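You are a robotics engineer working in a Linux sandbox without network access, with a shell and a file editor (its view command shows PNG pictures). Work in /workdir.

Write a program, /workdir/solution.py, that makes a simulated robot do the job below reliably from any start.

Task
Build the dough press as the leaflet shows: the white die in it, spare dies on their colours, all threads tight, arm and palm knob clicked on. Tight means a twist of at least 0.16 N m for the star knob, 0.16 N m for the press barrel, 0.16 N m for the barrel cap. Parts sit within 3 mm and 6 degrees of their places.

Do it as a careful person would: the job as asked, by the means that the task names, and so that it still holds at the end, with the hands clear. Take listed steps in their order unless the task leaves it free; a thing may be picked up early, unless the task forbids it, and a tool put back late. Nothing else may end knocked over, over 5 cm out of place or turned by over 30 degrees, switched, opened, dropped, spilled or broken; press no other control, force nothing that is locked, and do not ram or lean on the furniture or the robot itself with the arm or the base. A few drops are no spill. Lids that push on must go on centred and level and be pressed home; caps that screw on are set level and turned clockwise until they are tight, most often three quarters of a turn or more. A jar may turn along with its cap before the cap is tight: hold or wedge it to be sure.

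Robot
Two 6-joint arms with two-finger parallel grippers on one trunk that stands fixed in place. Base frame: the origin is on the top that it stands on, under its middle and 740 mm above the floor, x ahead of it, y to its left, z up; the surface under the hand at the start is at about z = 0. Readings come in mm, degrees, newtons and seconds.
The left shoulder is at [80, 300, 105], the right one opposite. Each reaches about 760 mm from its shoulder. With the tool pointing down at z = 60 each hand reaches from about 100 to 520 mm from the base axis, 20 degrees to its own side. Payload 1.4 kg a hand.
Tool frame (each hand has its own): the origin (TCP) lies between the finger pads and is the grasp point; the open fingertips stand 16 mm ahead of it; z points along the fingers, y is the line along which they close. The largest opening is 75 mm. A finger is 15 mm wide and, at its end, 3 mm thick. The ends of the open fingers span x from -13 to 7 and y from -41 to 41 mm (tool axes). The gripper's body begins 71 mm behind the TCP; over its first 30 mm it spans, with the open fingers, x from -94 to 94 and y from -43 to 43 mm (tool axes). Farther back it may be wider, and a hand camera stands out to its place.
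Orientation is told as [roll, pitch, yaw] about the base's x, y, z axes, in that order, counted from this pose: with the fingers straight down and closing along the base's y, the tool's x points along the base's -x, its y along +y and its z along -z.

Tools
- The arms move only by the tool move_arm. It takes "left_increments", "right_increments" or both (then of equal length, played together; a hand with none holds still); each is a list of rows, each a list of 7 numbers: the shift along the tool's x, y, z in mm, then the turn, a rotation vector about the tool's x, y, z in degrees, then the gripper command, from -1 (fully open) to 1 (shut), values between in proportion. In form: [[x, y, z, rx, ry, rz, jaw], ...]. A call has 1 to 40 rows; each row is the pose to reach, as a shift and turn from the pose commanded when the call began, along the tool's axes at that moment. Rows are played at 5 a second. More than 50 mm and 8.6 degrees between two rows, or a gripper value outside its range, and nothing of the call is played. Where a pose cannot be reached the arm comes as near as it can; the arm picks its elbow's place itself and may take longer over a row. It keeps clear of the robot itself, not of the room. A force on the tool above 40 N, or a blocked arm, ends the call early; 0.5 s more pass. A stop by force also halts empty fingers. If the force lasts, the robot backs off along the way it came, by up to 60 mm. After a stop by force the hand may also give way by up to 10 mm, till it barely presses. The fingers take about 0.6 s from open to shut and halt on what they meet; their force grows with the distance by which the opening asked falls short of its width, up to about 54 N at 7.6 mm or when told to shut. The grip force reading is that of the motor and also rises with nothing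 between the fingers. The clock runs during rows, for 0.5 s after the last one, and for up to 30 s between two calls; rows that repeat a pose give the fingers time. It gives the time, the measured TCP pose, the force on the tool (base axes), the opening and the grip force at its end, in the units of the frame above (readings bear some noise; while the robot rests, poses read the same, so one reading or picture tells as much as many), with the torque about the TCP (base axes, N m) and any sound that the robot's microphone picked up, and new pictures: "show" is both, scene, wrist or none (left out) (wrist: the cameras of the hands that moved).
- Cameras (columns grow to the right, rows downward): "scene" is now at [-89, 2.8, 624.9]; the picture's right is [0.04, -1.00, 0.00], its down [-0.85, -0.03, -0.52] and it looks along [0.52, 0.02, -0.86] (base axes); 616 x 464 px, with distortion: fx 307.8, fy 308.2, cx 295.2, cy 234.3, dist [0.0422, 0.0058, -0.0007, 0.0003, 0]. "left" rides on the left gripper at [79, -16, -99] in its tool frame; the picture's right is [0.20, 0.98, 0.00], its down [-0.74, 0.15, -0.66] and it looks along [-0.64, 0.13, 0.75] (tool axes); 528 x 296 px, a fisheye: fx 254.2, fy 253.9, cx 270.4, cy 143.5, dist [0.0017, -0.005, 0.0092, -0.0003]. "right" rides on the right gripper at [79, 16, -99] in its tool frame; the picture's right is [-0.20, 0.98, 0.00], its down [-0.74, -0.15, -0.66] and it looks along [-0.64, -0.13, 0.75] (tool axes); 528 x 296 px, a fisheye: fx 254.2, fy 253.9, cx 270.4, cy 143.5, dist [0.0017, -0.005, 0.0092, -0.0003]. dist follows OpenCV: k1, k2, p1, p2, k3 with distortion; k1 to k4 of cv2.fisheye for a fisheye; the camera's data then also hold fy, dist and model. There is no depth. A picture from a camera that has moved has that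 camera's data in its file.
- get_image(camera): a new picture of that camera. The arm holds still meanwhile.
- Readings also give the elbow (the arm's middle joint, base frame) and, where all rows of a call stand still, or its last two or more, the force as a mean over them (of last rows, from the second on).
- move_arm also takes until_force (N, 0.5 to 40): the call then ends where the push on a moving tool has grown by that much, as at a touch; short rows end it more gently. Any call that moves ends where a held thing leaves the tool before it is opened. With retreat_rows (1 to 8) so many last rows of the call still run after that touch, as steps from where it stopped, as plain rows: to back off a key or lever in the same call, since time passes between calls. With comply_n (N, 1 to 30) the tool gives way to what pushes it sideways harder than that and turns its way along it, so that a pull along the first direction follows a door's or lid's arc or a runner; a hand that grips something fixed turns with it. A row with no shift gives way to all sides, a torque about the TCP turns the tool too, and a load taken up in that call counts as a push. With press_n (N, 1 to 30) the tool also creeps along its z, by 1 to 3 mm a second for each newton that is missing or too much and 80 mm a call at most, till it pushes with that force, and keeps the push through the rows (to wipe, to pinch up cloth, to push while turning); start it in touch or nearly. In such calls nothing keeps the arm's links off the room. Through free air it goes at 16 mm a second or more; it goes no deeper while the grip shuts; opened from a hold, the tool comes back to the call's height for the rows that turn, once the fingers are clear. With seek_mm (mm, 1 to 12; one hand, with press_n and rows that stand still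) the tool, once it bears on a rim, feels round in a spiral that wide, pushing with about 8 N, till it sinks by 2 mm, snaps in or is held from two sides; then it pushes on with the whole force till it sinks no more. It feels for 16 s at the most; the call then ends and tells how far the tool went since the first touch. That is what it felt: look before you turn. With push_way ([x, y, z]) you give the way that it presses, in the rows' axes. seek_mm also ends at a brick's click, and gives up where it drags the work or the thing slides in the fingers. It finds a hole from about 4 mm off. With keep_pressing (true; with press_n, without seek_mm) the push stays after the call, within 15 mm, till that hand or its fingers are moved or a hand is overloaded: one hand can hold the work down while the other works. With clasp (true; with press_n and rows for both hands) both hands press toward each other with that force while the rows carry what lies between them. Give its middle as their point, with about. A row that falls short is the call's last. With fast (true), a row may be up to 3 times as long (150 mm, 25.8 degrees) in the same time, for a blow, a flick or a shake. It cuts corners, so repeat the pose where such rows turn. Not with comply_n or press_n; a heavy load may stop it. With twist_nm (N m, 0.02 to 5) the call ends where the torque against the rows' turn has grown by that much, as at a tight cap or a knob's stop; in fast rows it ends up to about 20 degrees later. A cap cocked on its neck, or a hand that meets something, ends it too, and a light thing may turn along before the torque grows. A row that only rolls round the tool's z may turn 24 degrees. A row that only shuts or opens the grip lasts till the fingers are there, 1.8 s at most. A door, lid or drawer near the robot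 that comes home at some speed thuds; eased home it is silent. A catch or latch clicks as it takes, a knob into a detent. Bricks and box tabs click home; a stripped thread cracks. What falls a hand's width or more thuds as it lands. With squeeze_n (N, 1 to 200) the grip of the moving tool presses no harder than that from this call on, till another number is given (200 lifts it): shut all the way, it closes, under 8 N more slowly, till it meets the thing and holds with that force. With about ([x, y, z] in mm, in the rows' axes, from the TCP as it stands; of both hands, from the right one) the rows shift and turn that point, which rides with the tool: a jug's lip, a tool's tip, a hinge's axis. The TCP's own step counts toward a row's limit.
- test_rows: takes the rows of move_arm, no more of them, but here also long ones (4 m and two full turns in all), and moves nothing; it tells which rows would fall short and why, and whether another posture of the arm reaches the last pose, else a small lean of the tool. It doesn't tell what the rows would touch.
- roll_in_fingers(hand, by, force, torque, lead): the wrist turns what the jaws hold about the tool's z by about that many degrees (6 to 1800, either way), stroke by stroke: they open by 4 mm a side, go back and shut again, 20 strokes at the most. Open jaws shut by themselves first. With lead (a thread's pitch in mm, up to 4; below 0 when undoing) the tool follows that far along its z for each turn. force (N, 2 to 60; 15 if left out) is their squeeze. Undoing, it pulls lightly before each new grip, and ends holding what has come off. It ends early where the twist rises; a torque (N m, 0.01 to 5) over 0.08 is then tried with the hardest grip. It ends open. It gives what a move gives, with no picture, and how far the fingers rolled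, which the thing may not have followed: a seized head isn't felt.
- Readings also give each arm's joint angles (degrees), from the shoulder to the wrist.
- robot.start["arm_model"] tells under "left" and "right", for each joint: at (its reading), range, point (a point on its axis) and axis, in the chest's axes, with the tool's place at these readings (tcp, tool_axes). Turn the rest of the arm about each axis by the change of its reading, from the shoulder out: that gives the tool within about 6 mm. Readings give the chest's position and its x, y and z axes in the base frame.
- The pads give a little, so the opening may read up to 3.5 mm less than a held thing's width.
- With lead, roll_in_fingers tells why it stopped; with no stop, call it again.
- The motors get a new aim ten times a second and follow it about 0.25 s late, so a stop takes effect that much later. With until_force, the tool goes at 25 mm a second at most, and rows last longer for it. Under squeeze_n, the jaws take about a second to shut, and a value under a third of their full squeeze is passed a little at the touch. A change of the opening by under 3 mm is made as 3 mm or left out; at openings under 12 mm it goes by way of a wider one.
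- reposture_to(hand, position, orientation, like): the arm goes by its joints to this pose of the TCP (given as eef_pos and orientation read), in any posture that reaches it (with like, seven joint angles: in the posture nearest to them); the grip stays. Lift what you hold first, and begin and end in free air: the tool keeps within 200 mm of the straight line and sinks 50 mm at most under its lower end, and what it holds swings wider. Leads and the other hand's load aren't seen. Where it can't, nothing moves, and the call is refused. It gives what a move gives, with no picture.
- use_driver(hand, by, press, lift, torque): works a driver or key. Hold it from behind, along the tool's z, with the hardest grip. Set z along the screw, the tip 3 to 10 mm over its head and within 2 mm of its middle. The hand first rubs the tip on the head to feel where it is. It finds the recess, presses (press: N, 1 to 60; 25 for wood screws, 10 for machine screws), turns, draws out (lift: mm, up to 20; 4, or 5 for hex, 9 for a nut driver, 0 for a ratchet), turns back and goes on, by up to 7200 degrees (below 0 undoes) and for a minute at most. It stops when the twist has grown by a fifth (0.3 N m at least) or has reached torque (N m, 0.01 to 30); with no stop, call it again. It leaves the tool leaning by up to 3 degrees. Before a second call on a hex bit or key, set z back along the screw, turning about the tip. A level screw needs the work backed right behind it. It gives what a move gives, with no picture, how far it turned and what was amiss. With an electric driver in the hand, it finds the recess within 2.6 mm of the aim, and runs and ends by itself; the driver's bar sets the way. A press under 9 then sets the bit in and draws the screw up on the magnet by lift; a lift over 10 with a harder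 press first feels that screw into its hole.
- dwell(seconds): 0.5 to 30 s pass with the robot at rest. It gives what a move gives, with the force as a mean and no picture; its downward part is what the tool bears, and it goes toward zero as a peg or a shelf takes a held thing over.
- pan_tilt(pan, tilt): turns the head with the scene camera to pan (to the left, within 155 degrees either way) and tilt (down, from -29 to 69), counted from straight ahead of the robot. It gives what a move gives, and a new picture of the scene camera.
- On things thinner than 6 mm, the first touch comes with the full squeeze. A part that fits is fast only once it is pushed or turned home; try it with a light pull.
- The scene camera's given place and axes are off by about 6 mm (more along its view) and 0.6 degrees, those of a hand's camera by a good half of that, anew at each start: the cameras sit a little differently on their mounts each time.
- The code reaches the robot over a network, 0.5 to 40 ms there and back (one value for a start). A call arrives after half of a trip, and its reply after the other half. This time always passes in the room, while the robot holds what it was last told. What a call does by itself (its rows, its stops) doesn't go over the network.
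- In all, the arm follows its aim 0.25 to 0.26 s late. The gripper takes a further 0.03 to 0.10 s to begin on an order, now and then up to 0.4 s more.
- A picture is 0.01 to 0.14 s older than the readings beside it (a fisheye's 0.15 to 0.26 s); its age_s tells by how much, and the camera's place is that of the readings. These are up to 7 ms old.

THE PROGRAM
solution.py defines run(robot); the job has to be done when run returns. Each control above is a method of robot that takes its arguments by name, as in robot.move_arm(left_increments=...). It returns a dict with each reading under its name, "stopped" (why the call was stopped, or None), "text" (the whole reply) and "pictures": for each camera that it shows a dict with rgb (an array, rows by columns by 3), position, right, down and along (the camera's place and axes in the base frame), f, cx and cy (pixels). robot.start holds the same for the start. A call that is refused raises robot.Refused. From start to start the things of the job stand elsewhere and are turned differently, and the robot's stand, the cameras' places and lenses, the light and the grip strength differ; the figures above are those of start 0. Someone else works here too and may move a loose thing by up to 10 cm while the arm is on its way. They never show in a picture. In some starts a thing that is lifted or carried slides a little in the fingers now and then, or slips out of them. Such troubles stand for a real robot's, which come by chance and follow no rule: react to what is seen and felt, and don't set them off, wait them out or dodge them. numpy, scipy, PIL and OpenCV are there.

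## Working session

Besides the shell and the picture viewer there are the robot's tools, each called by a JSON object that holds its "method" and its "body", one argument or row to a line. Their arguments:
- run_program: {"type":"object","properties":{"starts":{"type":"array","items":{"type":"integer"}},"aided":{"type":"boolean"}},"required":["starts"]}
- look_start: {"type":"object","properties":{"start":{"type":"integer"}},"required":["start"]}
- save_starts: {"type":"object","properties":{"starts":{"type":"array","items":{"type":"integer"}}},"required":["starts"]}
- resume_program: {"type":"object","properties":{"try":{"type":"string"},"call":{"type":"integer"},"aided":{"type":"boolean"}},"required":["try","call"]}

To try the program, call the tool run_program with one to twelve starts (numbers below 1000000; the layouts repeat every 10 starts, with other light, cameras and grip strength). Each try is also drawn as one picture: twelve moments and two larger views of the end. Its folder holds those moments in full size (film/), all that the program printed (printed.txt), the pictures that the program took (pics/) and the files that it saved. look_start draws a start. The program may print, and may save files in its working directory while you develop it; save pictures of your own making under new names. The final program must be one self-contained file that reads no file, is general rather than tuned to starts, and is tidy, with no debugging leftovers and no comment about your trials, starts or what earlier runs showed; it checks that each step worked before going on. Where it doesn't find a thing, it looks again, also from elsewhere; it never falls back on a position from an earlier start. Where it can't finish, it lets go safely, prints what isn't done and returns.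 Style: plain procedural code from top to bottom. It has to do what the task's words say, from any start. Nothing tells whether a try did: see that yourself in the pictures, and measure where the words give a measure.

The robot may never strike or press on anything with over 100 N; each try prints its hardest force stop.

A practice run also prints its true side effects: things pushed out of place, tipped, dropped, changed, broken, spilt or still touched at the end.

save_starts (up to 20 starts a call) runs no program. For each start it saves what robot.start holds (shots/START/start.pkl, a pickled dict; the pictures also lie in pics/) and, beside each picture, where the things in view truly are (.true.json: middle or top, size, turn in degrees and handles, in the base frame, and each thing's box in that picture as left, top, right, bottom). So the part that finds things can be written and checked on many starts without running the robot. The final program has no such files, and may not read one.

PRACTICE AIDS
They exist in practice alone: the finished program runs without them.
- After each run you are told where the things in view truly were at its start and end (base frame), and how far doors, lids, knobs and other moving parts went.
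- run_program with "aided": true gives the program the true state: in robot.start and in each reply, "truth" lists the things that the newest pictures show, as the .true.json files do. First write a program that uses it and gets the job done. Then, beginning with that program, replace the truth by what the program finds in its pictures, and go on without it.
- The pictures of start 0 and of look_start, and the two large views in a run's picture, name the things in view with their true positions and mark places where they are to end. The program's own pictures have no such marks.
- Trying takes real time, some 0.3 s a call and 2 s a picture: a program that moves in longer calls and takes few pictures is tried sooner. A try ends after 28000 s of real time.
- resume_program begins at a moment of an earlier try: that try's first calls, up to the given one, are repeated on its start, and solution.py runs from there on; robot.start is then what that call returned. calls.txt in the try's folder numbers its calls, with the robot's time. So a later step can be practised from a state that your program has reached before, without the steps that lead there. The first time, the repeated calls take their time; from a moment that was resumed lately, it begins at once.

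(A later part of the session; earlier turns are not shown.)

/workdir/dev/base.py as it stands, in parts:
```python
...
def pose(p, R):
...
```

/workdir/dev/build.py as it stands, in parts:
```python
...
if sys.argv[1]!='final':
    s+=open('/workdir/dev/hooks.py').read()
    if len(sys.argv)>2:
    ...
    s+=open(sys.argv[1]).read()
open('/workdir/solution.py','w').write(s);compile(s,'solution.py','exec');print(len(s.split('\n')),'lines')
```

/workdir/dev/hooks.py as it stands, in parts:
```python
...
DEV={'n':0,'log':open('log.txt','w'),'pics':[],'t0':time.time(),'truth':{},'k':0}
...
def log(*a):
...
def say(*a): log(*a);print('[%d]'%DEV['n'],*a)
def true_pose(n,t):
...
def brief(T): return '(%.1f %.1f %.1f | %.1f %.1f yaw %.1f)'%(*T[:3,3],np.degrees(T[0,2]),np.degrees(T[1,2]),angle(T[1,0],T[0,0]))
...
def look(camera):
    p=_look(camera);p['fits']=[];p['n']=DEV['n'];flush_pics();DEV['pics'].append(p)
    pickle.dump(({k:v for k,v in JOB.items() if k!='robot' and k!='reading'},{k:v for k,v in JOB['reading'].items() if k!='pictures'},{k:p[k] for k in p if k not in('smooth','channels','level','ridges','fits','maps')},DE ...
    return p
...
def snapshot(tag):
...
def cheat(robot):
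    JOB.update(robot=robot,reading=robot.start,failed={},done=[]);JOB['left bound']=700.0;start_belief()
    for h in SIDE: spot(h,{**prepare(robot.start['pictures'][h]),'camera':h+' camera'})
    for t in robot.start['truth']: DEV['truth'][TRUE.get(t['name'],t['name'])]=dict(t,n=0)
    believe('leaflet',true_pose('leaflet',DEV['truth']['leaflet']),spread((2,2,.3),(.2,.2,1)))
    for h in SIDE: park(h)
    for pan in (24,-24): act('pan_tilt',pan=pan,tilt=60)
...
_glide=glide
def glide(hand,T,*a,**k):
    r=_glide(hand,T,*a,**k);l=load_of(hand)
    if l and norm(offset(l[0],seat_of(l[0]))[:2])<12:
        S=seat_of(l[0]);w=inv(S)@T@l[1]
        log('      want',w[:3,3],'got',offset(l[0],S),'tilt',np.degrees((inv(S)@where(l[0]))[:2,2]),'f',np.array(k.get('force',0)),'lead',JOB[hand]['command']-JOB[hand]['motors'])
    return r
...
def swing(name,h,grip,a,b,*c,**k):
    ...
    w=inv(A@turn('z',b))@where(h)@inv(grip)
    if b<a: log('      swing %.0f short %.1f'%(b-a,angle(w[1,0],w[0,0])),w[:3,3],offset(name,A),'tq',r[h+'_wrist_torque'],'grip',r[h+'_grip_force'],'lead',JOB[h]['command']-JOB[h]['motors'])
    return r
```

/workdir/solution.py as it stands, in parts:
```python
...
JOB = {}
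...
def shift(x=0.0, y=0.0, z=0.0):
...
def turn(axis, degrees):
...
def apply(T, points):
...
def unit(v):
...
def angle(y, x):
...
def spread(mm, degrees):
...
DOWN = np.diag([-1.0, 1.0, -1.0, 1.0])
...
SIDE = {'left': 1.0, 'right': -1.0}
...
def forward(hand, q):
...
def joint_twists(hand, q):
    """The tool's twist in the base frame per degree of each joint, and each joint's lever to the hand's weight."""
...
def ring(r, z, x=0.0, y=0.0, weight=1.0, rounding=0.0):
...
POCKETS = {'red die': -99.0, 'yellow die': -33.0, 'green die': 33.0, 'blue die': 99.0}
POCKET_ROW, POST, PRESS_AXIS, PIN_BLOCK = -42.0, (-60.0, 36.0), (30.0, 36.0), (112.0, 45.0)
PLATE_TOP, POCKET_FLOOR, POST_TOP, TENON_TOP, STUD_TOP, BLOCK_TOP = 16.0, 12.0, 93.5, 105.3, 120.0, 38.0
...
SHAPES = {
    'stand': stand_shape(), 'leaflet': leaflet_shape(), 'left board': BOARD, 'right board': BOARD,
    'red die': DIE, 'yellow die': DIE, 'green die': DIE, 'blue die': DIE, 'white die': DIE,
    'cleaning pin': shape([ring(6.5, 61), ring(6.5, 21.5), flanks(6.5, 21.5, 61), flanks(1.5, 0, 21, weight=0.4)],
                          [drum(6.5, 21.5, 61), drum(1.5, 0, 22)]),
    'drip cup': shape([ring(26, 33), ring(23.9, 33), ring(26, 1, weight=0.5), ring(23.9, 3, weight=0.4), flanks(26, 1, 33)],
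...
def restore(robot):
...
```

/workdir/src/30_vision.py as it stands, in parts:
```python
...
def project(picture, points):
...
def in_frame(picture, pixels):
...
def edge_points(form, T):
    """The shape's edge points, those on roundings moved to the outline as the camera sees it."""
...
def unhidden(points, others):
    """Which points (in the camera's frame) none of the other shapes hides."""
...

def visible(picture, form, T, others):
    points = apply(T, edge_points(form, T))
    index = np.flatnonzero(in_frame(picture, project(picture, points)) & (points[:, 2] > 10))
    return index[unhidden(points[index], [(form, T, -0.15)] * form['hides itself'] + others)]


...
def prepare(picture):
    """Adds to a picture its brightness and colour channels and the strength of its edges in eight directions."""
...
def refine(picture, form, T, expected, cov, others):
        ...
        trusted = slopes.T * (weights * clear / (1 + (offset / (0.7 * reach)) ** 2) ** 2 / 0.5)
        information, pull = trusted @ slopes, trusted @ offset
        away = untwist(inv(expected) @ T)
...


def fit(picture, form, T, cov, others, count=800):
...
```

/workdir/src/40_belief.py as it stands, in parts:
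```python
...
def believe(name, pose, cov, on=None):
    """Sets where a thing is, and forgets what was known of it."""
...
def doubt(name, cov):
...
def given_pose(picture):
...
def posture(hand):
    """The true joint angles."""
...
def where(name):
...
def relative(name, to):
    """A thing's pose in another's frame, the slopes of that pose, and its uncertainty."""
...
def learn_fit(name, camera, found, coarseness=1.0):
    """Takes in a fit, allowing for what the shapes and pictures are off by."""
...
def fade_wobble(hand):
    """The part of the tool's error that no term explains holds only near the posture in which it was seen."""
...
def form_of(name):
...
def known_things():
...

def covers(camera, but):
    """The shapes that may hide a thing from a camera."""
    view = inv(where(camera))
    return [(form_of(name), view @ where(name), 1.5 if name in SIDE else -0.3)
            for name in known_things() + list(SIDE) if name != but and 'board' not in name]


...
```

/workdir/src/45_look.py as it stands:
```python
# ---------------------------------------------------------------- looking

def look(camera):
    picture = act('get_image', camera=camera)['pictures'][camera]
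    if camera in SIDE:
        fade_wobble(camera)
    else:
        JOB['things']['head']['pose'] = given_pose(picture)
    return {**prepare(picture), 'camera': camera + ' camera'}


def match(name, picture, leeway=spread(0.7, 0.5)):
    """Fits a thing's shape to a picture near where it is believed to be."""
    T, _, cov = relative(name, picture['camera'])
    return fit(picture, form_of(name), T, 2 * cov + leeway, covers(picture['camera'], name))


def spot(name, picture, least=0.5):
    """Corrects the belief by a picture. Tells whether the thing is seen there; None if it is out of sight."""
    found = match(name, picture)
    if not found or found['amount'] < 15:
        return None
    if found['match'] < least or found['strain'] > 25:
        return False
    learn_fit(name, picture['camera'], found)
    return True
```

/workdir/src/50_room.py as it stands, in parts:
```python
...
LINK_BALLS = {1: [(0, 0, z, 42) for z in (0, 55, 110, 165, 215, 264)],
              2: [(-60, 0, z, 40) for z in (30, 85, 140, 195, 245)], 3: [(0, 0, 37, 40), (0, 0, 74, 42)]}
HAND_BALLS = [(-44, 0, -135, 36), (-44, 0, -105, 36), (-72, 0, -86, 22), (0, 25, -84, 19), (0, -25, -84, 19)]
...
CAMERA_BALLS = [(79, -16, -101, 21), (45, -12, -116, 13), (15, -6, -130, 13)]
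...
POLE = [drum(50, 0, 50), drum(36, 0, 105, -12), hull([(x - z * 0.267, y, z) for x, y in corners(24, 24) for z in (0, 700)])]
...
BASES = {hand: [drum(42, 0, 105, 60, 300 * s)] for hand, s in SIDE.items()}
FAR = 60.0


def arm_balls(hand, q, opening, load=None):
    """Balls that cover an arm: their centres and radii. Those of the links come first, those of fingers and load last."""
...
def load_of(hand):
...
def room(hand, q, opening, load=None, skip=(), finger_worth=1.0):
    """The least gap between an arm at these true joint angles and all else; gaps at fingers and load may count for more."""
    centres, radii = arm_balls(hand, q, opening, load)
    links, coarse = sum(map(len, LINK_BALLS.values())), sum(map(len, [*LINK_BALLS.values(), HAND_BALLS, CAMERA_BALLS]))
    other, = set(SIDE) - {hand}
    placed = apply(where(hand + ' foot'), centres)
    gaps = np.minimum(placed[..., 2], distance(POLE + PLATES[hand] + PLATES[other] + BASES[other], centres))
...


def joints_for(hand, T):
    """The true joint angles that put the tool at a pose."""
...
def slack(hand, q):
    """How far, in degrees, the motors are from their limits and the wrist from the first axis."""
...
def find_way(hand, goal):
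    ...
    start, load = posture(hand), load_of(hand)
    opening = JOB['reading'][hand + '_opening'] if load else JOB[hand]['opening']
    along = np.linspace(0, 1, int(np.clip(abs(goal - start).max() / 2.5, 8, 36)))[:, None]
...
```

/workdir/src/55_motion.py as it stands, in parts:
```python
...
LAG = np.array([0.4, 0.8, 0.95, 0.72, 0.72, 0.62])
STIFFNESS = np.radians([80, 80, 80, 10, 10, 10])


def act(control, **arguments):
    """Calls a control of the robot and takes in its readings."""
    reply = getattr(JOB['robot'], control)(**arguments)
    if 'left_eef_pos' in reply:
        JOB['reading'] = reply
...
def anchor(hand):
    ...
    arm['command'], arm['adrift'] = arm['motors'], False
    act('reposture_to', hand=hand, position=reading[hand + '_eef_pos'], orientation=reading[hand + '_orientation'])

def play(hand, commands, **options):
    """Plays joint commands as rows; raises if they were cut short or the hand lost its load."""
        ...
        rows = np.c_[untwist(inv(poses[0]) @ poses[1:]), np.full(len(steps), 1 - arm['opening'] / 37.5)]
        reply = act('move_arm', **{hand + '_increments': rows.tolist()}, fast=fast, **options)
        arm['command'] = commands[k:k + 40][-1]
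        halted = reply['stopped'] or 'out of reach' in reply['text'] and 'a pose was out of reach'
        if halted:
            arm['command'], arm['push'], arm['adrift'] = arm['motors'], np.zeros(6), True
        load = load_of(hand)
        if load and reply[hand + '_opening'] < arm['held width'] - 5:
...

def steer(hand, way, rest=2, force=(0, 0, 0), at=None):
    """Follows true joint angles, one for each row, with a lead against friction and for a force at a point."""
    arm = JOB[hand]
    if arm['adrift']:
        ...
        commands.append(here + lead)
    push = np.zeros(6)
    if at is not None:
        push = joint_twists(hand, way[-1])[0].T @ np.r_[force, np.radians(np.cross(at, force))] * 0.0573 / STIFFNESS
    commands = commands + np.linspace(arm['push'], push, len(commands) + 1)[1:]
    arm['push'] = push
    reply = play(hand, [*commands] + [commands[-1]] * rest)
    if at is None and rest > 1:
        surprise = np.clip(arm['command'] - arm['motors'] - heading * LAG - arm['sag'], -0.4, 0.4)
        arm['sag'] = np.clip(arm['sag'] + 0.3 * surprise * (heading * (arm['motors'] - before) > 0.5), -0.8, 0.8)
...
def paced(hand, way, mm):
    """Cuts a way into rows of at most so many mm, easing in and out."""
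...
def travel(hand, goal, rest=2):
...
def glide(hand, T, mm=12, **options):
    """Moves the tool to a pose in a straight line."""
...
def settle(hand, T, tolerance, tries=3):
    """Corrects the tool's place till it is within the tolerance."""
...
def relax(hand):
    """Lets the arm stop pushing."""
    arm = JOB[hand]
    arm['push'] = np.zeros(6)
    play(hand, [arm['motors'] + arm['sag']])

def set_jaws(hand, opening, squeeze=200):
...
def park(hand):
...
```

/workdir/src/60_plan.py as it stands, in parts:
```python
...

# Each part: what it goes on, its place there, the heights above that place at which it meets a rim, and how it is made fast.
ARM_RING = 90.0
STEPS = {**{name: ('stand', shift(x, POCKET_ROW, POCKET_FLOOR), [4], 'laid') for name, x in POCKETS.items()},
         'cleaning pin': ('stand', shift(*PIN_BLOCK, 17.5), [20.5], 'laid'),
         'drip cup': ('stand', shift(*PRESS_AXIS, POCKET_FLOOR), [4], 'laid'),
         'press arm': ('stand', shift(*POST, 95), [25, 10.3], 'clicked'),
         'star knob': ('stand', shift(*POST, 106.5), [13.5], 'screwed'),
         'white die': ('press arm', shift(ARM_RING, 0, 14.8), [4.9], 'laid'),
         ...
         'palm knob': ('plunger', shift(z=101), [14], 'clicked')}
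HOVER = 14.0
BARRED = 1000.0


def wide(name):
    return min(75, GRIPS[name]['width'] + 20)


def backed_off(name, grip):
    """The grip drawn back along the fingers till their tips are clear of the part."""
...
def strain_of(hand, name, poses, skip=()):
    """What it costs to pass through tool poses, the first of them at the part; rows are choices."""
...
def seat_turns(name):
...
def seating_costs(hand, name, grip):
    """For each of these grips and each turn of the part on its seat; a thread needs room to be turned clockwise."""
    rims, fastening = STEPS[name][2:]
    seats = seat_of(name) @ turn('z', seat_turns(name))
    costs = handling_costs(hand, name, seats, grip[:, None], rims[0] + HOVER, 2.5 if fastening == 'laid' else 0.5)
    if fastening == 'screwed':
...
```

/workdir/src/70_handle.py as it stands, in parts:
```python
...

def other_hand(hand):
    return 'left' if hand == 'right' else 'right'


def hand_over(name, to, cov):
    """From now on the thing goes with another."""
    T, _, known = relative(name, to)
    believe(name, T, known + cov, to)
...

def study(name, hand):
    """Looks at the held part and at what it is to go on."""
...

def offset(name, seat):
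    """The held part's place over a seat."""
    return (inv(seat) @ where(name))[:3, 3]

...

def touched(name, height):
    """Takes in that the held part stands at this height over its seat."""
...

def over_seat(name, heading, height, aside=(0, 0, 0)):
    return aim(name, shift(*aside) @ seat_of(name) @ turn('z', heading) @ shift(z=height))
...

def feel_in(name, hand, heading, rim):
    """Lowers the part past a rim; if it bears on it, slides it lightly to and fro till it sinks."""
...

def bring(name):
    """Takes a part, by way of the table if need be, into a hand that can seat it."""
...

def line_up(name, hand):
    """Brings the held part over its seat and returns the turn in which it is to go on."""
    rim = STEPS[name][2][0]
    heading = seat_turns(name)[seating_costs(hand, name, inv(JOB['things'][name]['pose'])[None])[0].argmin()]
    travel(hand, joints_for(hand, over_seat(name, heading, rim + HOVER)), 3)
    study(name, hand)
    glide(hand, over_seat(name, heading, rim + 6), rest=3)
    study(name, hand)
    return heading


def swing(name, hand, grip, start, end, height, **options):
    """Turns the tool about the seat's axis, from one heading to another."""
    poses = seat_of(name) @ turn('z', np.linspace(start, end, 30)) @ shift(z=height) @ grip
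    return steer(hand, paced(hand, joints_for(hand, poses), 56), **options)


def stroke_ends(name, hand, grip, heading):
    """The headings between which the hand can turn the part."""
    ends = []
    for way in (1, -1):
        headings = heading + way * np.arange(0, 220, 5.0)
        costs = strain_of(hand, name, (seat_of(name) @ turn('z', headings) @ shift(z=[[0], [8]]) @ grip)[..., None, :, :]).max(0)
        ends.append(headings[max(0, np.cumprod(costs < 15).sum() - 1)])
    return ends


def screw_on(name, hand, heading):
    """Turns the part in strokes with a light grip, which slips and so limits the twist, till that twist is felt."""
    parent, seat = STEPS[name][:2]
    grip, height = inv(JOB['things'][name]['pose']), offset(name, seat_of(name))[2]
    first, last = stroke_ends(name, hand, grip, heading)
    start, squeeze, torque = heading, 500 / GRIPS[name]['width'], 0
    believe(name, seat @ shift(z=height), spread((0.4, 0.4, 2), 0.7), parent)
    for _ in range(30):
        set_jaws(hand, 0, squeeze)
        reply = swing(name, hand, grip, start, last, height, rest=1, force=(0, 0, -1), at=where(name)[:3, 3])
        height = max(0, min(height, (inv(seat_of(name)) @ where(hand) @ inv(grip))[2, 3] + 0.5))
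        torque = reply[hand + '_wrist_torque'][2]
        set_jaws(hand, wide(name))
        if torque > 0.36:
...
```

View /tmp/m.png

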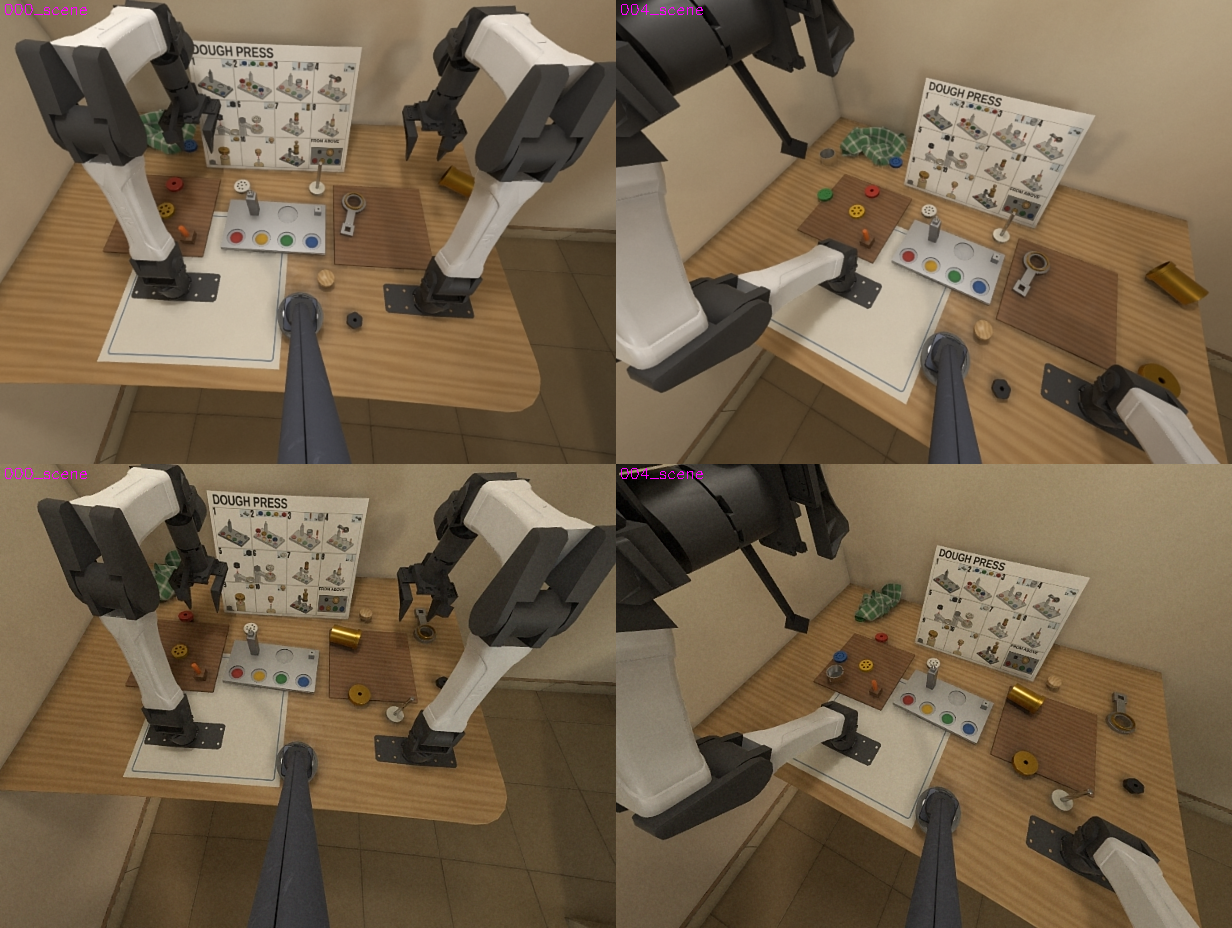

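```bash
cd /workdir && python3 - <<'E'
def sub(p,a,b,n=1):
    s=open(p).read();assert a in s,(p,a);open(p,'w').write(s.replace(a,b) if n==0 else s.replace(a,b,n))
sub('src/30_vision.py','''def visible(picture, form, T, others):
    points = apply(T, edge_points(form, T))
    index = np.flatnonzero(in_frame(picture, project(picture, points)) & (points[:, 2] > 10))
''','''def shaded(eye, points, centres, radii):
    """Which points the balls hide from the eye."""
    way, off = (points - eye)[..., None, :], centres - eye[..., None, :]
    along = np.clip((off * way).sum(-1) / (way * way).sum(-1), 0, 1)
    return (norm(along[..., None] * way - off, axis=-1) < radii).any(-1)


def visible(picture, form, T, others):
    points = apply(T, edge_points(form, T))
    index = np.flatnonzero(in_frame(picture, project(picture, points)) & (points[:, 2] > 10))
    index = index[~shaded(np.zeros(3), points[index], *picture['arms'])]
''')
sub('src/40_belief.py','''def covers(camera, but):
    """The shapes that may hide a thing from a camera."""
    view = inv(where(camera))
    return [(form_of(name), view @ where(name), 1.5 if name in SIDE else -0.3)
            for name in known_things() + list(SIDE) if name != but and 'board' not in name]
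''','''def covers(eye, but):
    """The shapes that may hide a thing from a camera at this pose."""
    return [(form_of(name), inv(eye) @ where(name), 1.5 if name in SIDE else -0.3)
            for name in known_things() + list(SIDE) if name not in but and 'board' not in name] + [(TRUNK, inv(eye), 0)]
''')
open('src/45_look.py','w').write('''# ---------------------------------------------------------------- looking

def arm_shade(hand, count):
    """The first so many balls that cover an arm, in the base frame."""
    centres, radii = arm_balls(hand, posture(hand), 0)
    return apply(where(hand + ' foot'), centres[:count]), radii[:count]


def take_in(camera, picture):
    if camera in SIDE:
        fade_wobble(camera)
    else:
        JOB['things']['head']['pose'] = given_pose(picture)
    centres, radii = map(np.concatenate, zip(*(arm_shade(hand, LINKS if hand == camera else BULK) for hand in SIDE)))
    return {**prepare(picture), 'camera': camera + ' camera', 'arms': (apply(inv(where(camera + ' camera')), centres), radii)}


def look(camera):
    return take_in(camera, act('get_image', camera=camera)['pictures'][camera])


def match(name, picture, leeway):
    """Fits a thing's shape to a picture near where it is believed to be."""
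    T, _, cov = relative(name, picture['camera'])
    return fit(picture, form_of(name), T, 2 * cov + leeway + spread(0.7, 0.5), covers(where(picture['camera']), [name]))


def spot(name, picture, leeways=(0,), least=0.5):
    """Corrects the belief by a picture, allowing in turn for these movements of the thing.

    Tells whether the thing is seen there; None if it is out of sight.
    """
    for leeway in leeways:
        found = match(name, picture, leeway)
        if not found or found['amount'] < 15:
            return None
        if found['match'] > least and found['strain'] < 20:
            doubt(name, leeway)
            learn_fit(name, picture['camera'], found)
            return True
    return False


def watch(hand, point, subjects, beside=None):
    """Brings a hand's camera to where it sees a point well; best from the side of the camera that is beside it."""
    turns, tilts, ranges = (a.ravel() for a in np.meshgrid(np.arange(0, 360, 12), (0, 15, 30, 42, 54), (70, 110, 170)))
    poses = shift(*point) @ turn('z', turns) @ turn('y', -tilts) @ DOWN @ shift(-12, 0, -ranges)
    q, eyes = joints_for(hand, poses), poses @ JOB['things'][hand + ' camera']['pose']
    able = slack(hand, q) > 3
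    q, eyes, ranges = q[able], eyes[able], ranges[able]
    sights = unit(point - eyes[:, :3, 3])
    costs = ranges / 50 + (q[:, 5] / 90) ** 2 + (np.maximum(45 - room(hand, q, 75), 0) / 8) ** 2
    marks = point + ring(24, 0)[::6, :3]
    costs += 12 * shaded(eyes[:, None, :3, 3], marks, *arm_shade(other_hand(hand), None)).mean(1)
    if beside:
        costs += 5 * (sights @ unit(point - where(beside)[:3, 3])) ** 2 + 2 * sights[:, 2] ** 2
    best = np.argsort(costs)[:25]
    hidden = [1 - unhidden(apply(inv(eye), marks), covers(eye, [*subjects, *SIDE])).mean() for eye in eyes[best]]
    for i in best[np.argsort(costs[best] + 12 * np.array(hidden))[:3]]:
        if room(hand, q[i], 75) > 20:
            JOB[hand]['opening'] = 75.0
            return travel(hand, q[i], 3)
    raise RuntimeError('found no place from which the %s hand could look' % hand)


''')
sub('src/50_room.py','''FAR = 60.0
''','''TRUNK = {'solids': POLE + BASES['left'] + BASES['right'], 'middle': np.zeros(3), 'size': 1000}
LINKS = sum(map(len, LINK_BALLS.values()))
BULK = LINKS + len(HAND_BALLS) + len(CAMERA_BALLS)
FAR = 60.0


def other_hand(hand):
    return 'left' if hand == 'right' else 'right'
''')
sub('src/50_room.py','''    links, coarse = sum(map(len, LINK_BALLS.values())), sum(map(len, [*LINK_BALLS.values(), HAND_BALLS, CAMERA_BALLS]))
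    other, = set(SIDE) - {hand}
''','''    other = other_hand(hand)
''')
s=open('src/50_room.py').read().replace('links:','LINKS:').replace('coarse:','BULK:');open('src/50_room.py','w').write(s)
sub('src/70_handle.py','''def other_hand(hand):
    return 'left' if hand == 'right' else 'right'


''','')
sub('src/55_motion.py','''    push = np.zeros(6)
    if at is not None:
        push = joint_twists(hand, way[-1])[0].T @ np.r_[force, np.radians(np.cross(at, force))] * 0.0573 / STIFFNESS
''','''    push = lead_for(hand, way[-1], force)
''')
sub('src/55_motion.py','''def steer(hand, way, rest=2, force=(0, 0, 0), at=None):
    """Follows true joint angles, one for each row, with a lead against friction and for a force at a point."""
''','''def lead_for(hand, q, force):
    """The lead by which the joints bear the load's weight and push the load, or else the fingertips, with a force."""
    load = load_of(hand)
    at = apply(forward(hand, q) @ load[1], SHAPES[load[0]]['middle'][None])[0] if load else forward(hand, q)[:3, 3]
    force = np.add(force, (0, 0, WEIGHTS.get(load[0], 0.2) if load else 0))
    return joint_twists(hand, q)[0].T @ np.r_[force, np.radians(np.cross(at, force))] * 0.0573 / STIFFNESS


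def steer(hand, way, rest=2, force=(0, 0, 0), **options):
    """Follows true joint angles, one for each row, with a lead against friction and for a force."""
''')
sub('src/55_motion.py','''[commands[-1]] * rest)
    if at is None and rest > 1:
        surprise = np.clip(arm['command'] - arm['motors'] - heading * LAG - arm['sag'], -0.4, 0.4)''','''[commands[-1]] * rest, **options)
    if rest > 1 and not np.any(force):
        surprise = np.clip(arm['command'] - arm['motors'] - push - heading * LAG - arm['sag'], -0.4, 0.4)''')
sub('src/55_motion.py','''    arm['push'] = np.zeros(6)
    play(hand, [arm['motors'] + arm['sag']])''','''    arm['push'] = lead_for(hand, posture(hand), 0)
    play(hand, [arm['motors'] + arm['sag'] + arm['push']])''')
sub('src/55_motion.py','''STIFFNESS = np.radians([80, 80, 80, 10, 10, 10])
''','''STIFFNESS = np.radians([80, 80, 80, 10, 10, 10])
WEIGHTS = {'barrel': 2.3, 'barrel cap': 1.3, 'plunger': 0.8, 'press arm': 1.2, 'drip cup': 0.8}
''')
sub('src/55_motion.py','''        if halted:
            raise RuntimeError('the %s arm stopped: %s' % (hand, halted))
''','''        if halted and 'torque grew' in halted:
            break
        if halted:
            raise RuntimeError('the %s arm stopped: %s' % (hand, halted))
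''')
sub('src/60_plan.py','''# Each part: what it goes on, its place there, the heights above that place at which it meets a rim, and how it is made fast.''','''# Each part: what it goes on, its place there, the rims on its way (their height above that place, and how far the part
# must sink past them to count as in), and how it is made fast.''')
s=open('src/60_plan.py').read()
a=s.index('STEPS = {');b=s.index('HOVER =')
s=s[:a]+'''STEPS = {**{name: ('stand', shift(x, POCKET_ROW, POCKET_FLOOR), [(4, 1.3)], 'laid') for name, x in POCKETS.items()},
         'cleaning pin': ('stand', shift(*PIN_BLOCK, 17.5), [(20.5, 2.5)], 'laid'),
         'drip cup': ('stand', shift(*PRESS_AXIS, POCKET_FLOOR), [(4, 1.8)], 'laid'),
         'press arm': ('stand', shift(*POST, 95), [(25, 2.5), (10.3, 2.5)], 'clicked'),
         'star knob': ('stand', shift(*POST, 107), [(13, 2)], 'screwed'),
         'white die': ('press arm', shift(ARM_RING, 0, 14.8), [(4.9, 1.5)], 'laid'),
         'barrel': ('press arm', shift(ARM_RING, 0, 12.4), [(14.4, 2.5), (7.3, 0.8)], 'screwed'),
         'plunger': ('barrel', shift(z=14.4), [(70.6, 2.5)], 'laid'),
         'barrel cap': ('barrel', shift(z=74), [(44, 2.5), (11, 0.8)], 'screwed'),
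         'palm knob': ('plunger', shift(z=101), [(14, 2)], 'clicked')}
'''+s[b:]
s=s.replace("rims[0] + HOVER, 2.5","hover(name), 2.5").replace("    rims, fastening = STEPS[name][2:]\n","    fastening = STEPS[name][3]\n")
s=s.replace('''HOVER = 14.0
BARRED = 1000.0
''','''BARRED = 1000.0


def hover(name):
    """The height over its seat at which a part is clear of all rims; the cap's hole lies deep in its skirt."""
    return STEPS[name][2][0][0] + (26 if name == 'barrel cap' else 14)
''')
open('src/60_plan.py','w').write(s)

s=open('src/70_handle.py').read()
a=s.index('def study(');b=s.index('def offset(')
s=s[:a]+'''NUDGED = spread((3, 3, 0.2), (0.2, 0.2, 3))
SLID = spread(4, 5)


def study(name, cameras):
    """Looks at a part and at what it is to go on."""
    doubt(name, spread(0.3, 0.3))
    seen = []
    for camera in cameras:
        picture = look(camera)
        seen.append(spot('stand', picture, (0, NUDGED)))
        for other in ('press arm', 'barrel', 'plunger'):
            if other in JOB['done']:
                seen.append(spot(other, picture))
        spot(name, picture, (0, SLID))
    if False in seen and True not in seen:
        raise RuntimeError('the stand is not where it was')


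'''+s[b:]
a=s.index('def touched(');b=s.index('def over_seat(')
s=s[:a]+s[b:]
a=s.index('def feel_in(');b=s.index('def bring(')
s=s[:a]+'''def feel_in(name, hand, heading, rim, sink):
    """Lowers the part past a rim; if it bears on it, slides it lightly to and fro till it sinks."""
    if offset(name)[2] > rim + 4:
        glide(hand, over_seat(name, heading, rim + 3), 8, rest=3)
        study(name, SIDE)
    settle(hand, over_seat(name, heading, rim + 2), 0.6, 2)
    glide(hand, over_seat(name, heading, rim - 4.5), 2, rest=3, force=(0, 0, -0.3))
    outward = unit((seat_of(name) - shift(60, 300 * SIDE[hand]))[:3, 3] * (1, 1, 0))
    drag = 0.8
    for k, (out, across) in enumerate(RASTER):
        study(name, SIDE if k % 4 == 0 else [other_hand(hand)])
        if offset(name)[2] < rim - sink:
            return
        aside = out * outward + across * np.cross([0, 0, 1], outward)
        way = unit((seat_of(name)[:3, 3] + aside - where(name)[:3, 3]) * (1, 1, 0))
        glide(hand, over_seat(name, heading, offset(name)[2] - 2, aside), 2, rest=3, force=drag * way - (0, 0, 1))
        drag = np.clip(drag + 0.15 * (seat_of(name)[:3, 3] + aside - where(name)[:3, 3]) @ way, 0, 3)
    raise RuntimeError('the %s does not go in' % name)


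def press(hand, force, rest=2):
    return glide(hand, shift(z=-0.5 * np.sign(force)) @ where(hand), rest=rest, force=(0, 0, -force))


'''+s[b:]
s=s.replace('''def offset(name, seat):
    """The held part's place over a seat."""
    return (inv(seat) @ where(name))[:3, 3]''','''def offset(name):
    """A part's place over its seat."""
    return (inv(seat_of(name)) @ where(name))[:3, 3]''')
a=s.index('def line_up(')
s=s[:a]+'''def line_up(name, hand):
    """Brings the held part over its seat and the other hand to watch; returns the turn in which the part is to go on."""
    heading = seat_turns(name)[seating_costs(hand, name, inv(JOB['things'][name]['pose'])[None])[0].argmin()]
    travel(hand, joints_for(hand, over_seat(name, heading, hover(name))), 3)
    watch(other_hand(hand), seat_of(name)[:3, 3] + (0, 0, STEPS[name][2][0][0]), [name, STEPS[name][0]], hand + ' camera')
    study(name, [hand, other_hand(hand)])
    return heading


def swing(name, hand, grip, start, end, height, pace=56, **options):
    """Turns the tool about the seat's axis, from one heading to another."""
    poses = seat_of(name) @ turn('z', np.linspace(start, end, 30)) @ shift(z=height) @ grip
    return steer(hand, paced(hand, joints_for(hand, poses), pace), **options)


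def stroke_ends(name, hand, grip, heading):
    """The headings between which the hand can turn the part."""
    ends = []
    for way in (1, -1):
        headings = heading + way * np.arange(0, 220, 5.0)
        costs = strain_of(hand, name, (seat_of(name) @ turn('z', headings) @ shift(z=[[0], [8]]) @ grip)[..., None, :, :]).max(0)
        ends.append(headings[max(0, np.cumprod(costs < 15).sum() - 1)])
    return ends


def screw_on(name, hand, heading):
    """Turns the part in strokes till the twist rises, and then makes sure that it is tight."""
    parent, seat = STEPS[name][:2]
    grip, height = inv(JOB['things'][name]['pose']), offset(name)[2]
    park(other_hand(hand))
    first, last = stroke_ends(name, hand, grip, heading)
    start, torque = heading, 0
    believe(name, seat @ shift(z=height), spread((0.4, 0.4, 2), 0.7), parent)
    for _ in range(24):
        set_jaws(hand, 0, 22)
        reply = swing(name, hand, grip, start, last, height, 22, rest=1, force=(0, 0, -1), twist_nm=0.25)
        held = inv(seat_of(name)) @ where(hand) @ inv(grip)
        height = max(0, min(height, held[2, 3] + 0.5))
        end = last + (angle(held[1, 0], held[0, 0]) - last + 90) % 360 - 90
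        if reply['stopped'] or reply[hand + '_wrist_torque'][2] > 0.25:
            set_jaws(hand, 0)
            for _ in range(3):
                end -= 1.5
                torque = swing(name, hand, grip, end + 1.5, end, height, force=(0, 0, -1))[hand + '_wrist_torque'][2]
                if torque > 0.45:
                    break
        set_jaws(hand, wide(name))
        if torque > 0.45:
            break
        start = first
        swing(name, hand, grip, end, start, height, rest=0)
    swing(name, hand, grip, end, heading, height, rest=0)
    glide(hand, seat_of(name) @ turn('z', heading) @ shift(z=height) @ backed_off(name, grip), rest=3)
    JOB['things'][name]['pose'] = seat @ shift(z=height)
    doubt('stand', NUDGED)
    return torque > 0.45


'''
open('src/70_handle.py','w').write(s)

sub('dev/hooks.py',"spot(h,{**prepare(robot.start['pictures'][h]),'camera':h+' camera'})","spot(h,take_in(h,robot.start['pictures'][h]))")
sub('dev/hooks.py',"    believe('leaflet',true_pose('leaflet',DEV['truth']['leaflet']),spread((2,2,.3),(.2,.2,1)))\n","")
s=open('dev/hooks.py').read().replace("offset(l[0],seat_of(l[0]))","offset(l[0])").replace("offset(l[0],S)","offset(l[0])").replace("offset(name,A)","offset(name)")
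s+='''_study=study
def study(name,cameras):
    _study(name,cameras);T=inv(seat_of(name))@where(name);c=relative(name,STEPS[name][0])[2]
    log('  == STUDY',name,offset(name),'tilt',np.degrees(T[:2,2]),'sd',np.sqrt(np.diag(c))[:3].round(2).tolist(),seen(name))
_steer=steer
def steer(hand,way,rest=2,force=(0,0,0),**k):
    a=JOB[hand];m0=a['motors'].copy();sag=a['sag'].copy();r=_steer(hand,way,rest,force,**k);l=load_of(hand)
    if l and rest>1 and not np.any(force) and len(way)>6:
        hd=np.sign(np.array(way[-1])-way[-3]);ok=abs(np.array(way[-1])-way[-3])>.5;u=lead_for(hand,posture(hand),(0,0,1))-a['push']
        res=a['command']-a['motors']-hd*LAG-sag;w=u*ok
        if (w@u)>.02: log('      WEIGHT',l[0],'%.2f +- %.2f'%(res@w/(w@u),.2/np.sqrt(w@u)))
    return r
'''
s=s.replace("def glide(hand,T,*a,**k):","def glide(hand,T,*a,**k):")
open('dev/hooks.py','w').write(s)
E
cat > dev/x4.py <<'E'
@guarded
def run(robot):
    restore(robot);JOB['things']['barrel']['pose']=STEPS['barrel'][1];doubt('stand',NUDGED);doubt('barrel',spread((.3,.3,1),.3))
    for name in STEPS:
      if name in JOB['done'] or name in POCKETS: continue
      try:
        snapshot(name)
        h=bring(name);az=line_up(name,h);snapshot(name+' lined up')
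        for rim in STEPS[name][2]:
            n0=DEV['n'];feel_in(name,h,az,*rim);say(name,h,'in',DEV['n']-n0,offset(name))
        o=where(name)[:3,3]-seat_of(name)[:3,3];o[2]=0
        if STEPS[name][3]=='laid': glide(h,over_seat(name,az,-1.5),8,rest=3)
        else:
            for F in (2,4): press(h,F,3)
        study(name,SIDE);say('down',offset(name));snapshot('down')
        if name=='palm knob':
            for F in (5,10,15,20,25,30):
                r=press(h,F);study(name,[other_hand(h)]);say(F,offset(name),r[h+'_wrist_force'],'heard' in r['text'])
                if 'heard' in r['text']: break
        if STEPS[name][3]=='screwed': say('tight',screw_on(name,h,az))
        else:
            relax(h);study(name,SIDE);say('seen',offset(name))
            let_go(name,h,STEPS[name][0],spread(1,1))
        study(name,SIDE);say(name,'left at',brief(inv(seat_of(name))@where(name)),seen(name))
        JOB['done'].append(name)
      except RuntimeError as e:
        say(name,e);break
    snapshot('end')
E
python3 dev/build.py dev/x4.py runs/014_start11/snap336.pkl
cat > dev/sim.py <<'E'
"""dry run of solution.py with an ideal kinematic robot and blind vision (finds crashes)"""
import sys,pickle,os,glob,numpy as np
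v=sys.argv[1];os.makedirs('/tmp/dry',exist_ok=True);J,R,P,T=pickle.load(open(v,'rb'));os.chdir('/tmp/dry')
G={};exec(compile(open('/workdir/solution.py').read(),'solution.py','exec'),G)
from scipy.spatial.transform import Rotation
class Robot:
    class Refused(Exception): pass
    def __init__(s):
        s.r=dict(R);s.start=dict(R,pictures={});s.T={};s.n=0
        for h in('left','right'):
            a,b,c=R[h+'_orientation'];s.T[h]=G['shift'](*R[h+'_eef_pos'])@G['turn']('z',c)@G['turn']('y',b)@G['turn']('x',a)@G['DOWN']
    def out(s,**k):
        for h in s.T: s.r[h+'_eef_pos']=s.T[h][:3,3].tolist();s.r[h+'_orientation']=Rotation.from_matrix((s.T[h]@G['DOWN'])[:3,:3]).as_euler('xyz',degrees=True).tolist()
        return dict(s.r,text='heard: snap',stopped=None,truth=[],**k)
    def move_arm(s,**k):
        for h in s.T:
            if h+'_increments' in k:
                w=np.array(k[h+'_increments']);s.T[h]=s.T[h]@G['twist'](w[-1,:6]);s.r['time']+=.2*len(w)+.5
                o=(1-w[-1,6])*37.5
                if o<1:
                    n=min((n for n in G['GRIPS'] if n in G['JOB']['things']),key=lambda n:np.linalg.norm(G['apply'](G['where'](n),G['SHAPES'][n]['middle'][None])[0]-s.T[h][:3,3]));o=G['GRIPS'][n]['width']-1
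                s.r[h+'_opening']=o;s.n+=1;s.r[h+'_wrist_torque']=[0,0,.5*(s.n%20>12)]
        return s.out()
    def reposture_to(s,**k): return s.out()
    def pan_tilt(s,**k): return s.out(pictures={'scene':P})
    def get_image(s,camera): return {'pictures':{camera:P},'text':'','stopped':None}
def match(name,picture,leeway):
    T=G['relative'](name,picture['camera'])[0];G['_m'](name,picture,leeway) if 0 else 0
    return {'pose':T,'information':np.eye(6),'pull':np.zeros(6),'match':.9,'amount':50,'strain':0,'pixels':np.zeros((1,2)),'hits':np.ones(1)}
G['_match']=match
G['run'](Robot())
E
python3 dev/sim.py runs/014_start11/v336.pkl
```

```text
1382 lines
[358] plunger right in 8 [-4.7 -2.8 59.8]
[361] down [-1.   3.5 -5.6]
[364] seen [ -3.9   5.1 -10.6]
[368] plunger left at (-3.9 5.1 -10.6 | -0.1 -0.2 yaw 39.6) plunger c=None yaw None tilt None (call None)
[378] barrel cap the barrel cap slipped out of the fingers
[378] real 4 s, sim 670 s, cpu 7 s
```

{"method": "resume_program", "body": {
  "try": "014_start11",
  "call": 336,
  "aided": true
}}

```text
start 11: the program ran to its end; ended at 860 s after 148 calls; force stops 0; side effects: press palm is still touched; picture: runs/015_start11/film.png
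truly, at the start (base frame, mm): dough press stand middle [233.0, 76.0, 60.0], turned -90.0 degrees; green press die middle [274.0, 502.0, 14.0], turned 163.0 degrees; white press die middle [361.0, 187.0, 6.0], turned -29.0 degrees; red press die middle [349.0, 378.0, 14.0], turned 107.0 degrees; blue press die middle [508.0, 375.0, 7.0], turned -45.0 degrees; yellow press die middle [260.0, 379.0, 14.0], turned -180.0 degrees; steel drip cup middle [417.0, 588.0, 17.0], turned 47.0 degrees; cleaning pin middle [183.0, 297.0, 39.0], turned -180.0 degrees; press plunger middle [368.0, -33.0, 58.0], turned -30.0 degrees; press arm middle [283.0, -128.0, 18.0], turned -13.0 degrees; star knob middle [1.0, -123.0, 10.0], turned 173.0 degrees; press barrel middle [398.0, -435.0, 29.0], turned -47.0 degrees; palm knob middle [92.0, -57.0, 17.0], turned -101.0 degrees; die board middle [260.0, 379.0, 15.0], turned -90.0 degrees; press parts board middle [260.0, -206.0, 4.0], turned -90.0 degrees; dough press leaflet middle [529.0, 97.0, 133.0], turned -89.0 degrees
truly, at the end (base frame, mm): dough press stand middle [232.0, 74.0, 60.0], turned -93.0 degrees; green press die middle [274.0, 502.0, 14.0], turned 163.0 degrees; red press die middle [349.0, 378.0, 14.0], turned 107.0 degrees; blue press die middle [508.0, 375.0, 7.0], turned -45.0 degrees; yellow press die middle [260.0, 379.0, 14.0], turned 180.0 degrees; steel drip cup middle [267.0, 42.0, 29.0], turned -43.0 degrees; cleaning pin middle [272.0, -40.0, 48.0], turned 86.0 degrees; press plunger middle [267.0, 43.0, 180.0], turned -52.0 degrees; press arm middle [269.0, 79.0, 105.0], turned -93.0 degrees; star knob middle [271.0, 132.0, 117.0], turned 167.0 degrees; press barrel middle [267.0, 42.0, 150.0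], turned -114.0 degrees; barrel cap middle [267.0, 42.0, 188.0], turned 137.0 degrees; palm knob middle [267.0, 44.0, 267.0], turned -153.0 degrees; dough press leaflet middle [529.0, 97.0, 133.0], turned -89.0 degrees; press parts board middle [260.0, -206.0, 4.0], turned -90.0 degrees; die board middle [260.0, 379.0, 15.0], turned -90.0 degrees
[354] plunger right in 8 [-1.7  0.5 66.6]
[357] down [0.  1.3 2.5]
[360] seen [0.1 1.1 2.5]
[364] plunger left at (-1.1 0.4 1.1 | -0.2 0.0 yaw 40.1) plunger c=[267.0, 43.0, 180.0] yaw -53.0 tilt 0 (call 364)
[398] barrel cap right in 8 [-1.2  1.1 38.4]
[410] barrel cap right in 12 [-0.3 -0.6  9.3]
[414] down [ 0.3 -0.2  5.6]
[474] tight True
[476] barrel cap left at (0.3 -0.0 -0.7 | 0.1 0.1 yaw -0.0) barrel cap c=[267.0, 42.0, 188.0] yaw 137.0 tilt 0 (call 476)
[484] palm knob found no place from which the left hand could look
[484] real 1008 s, sim 860 s, cpu 15 s
```

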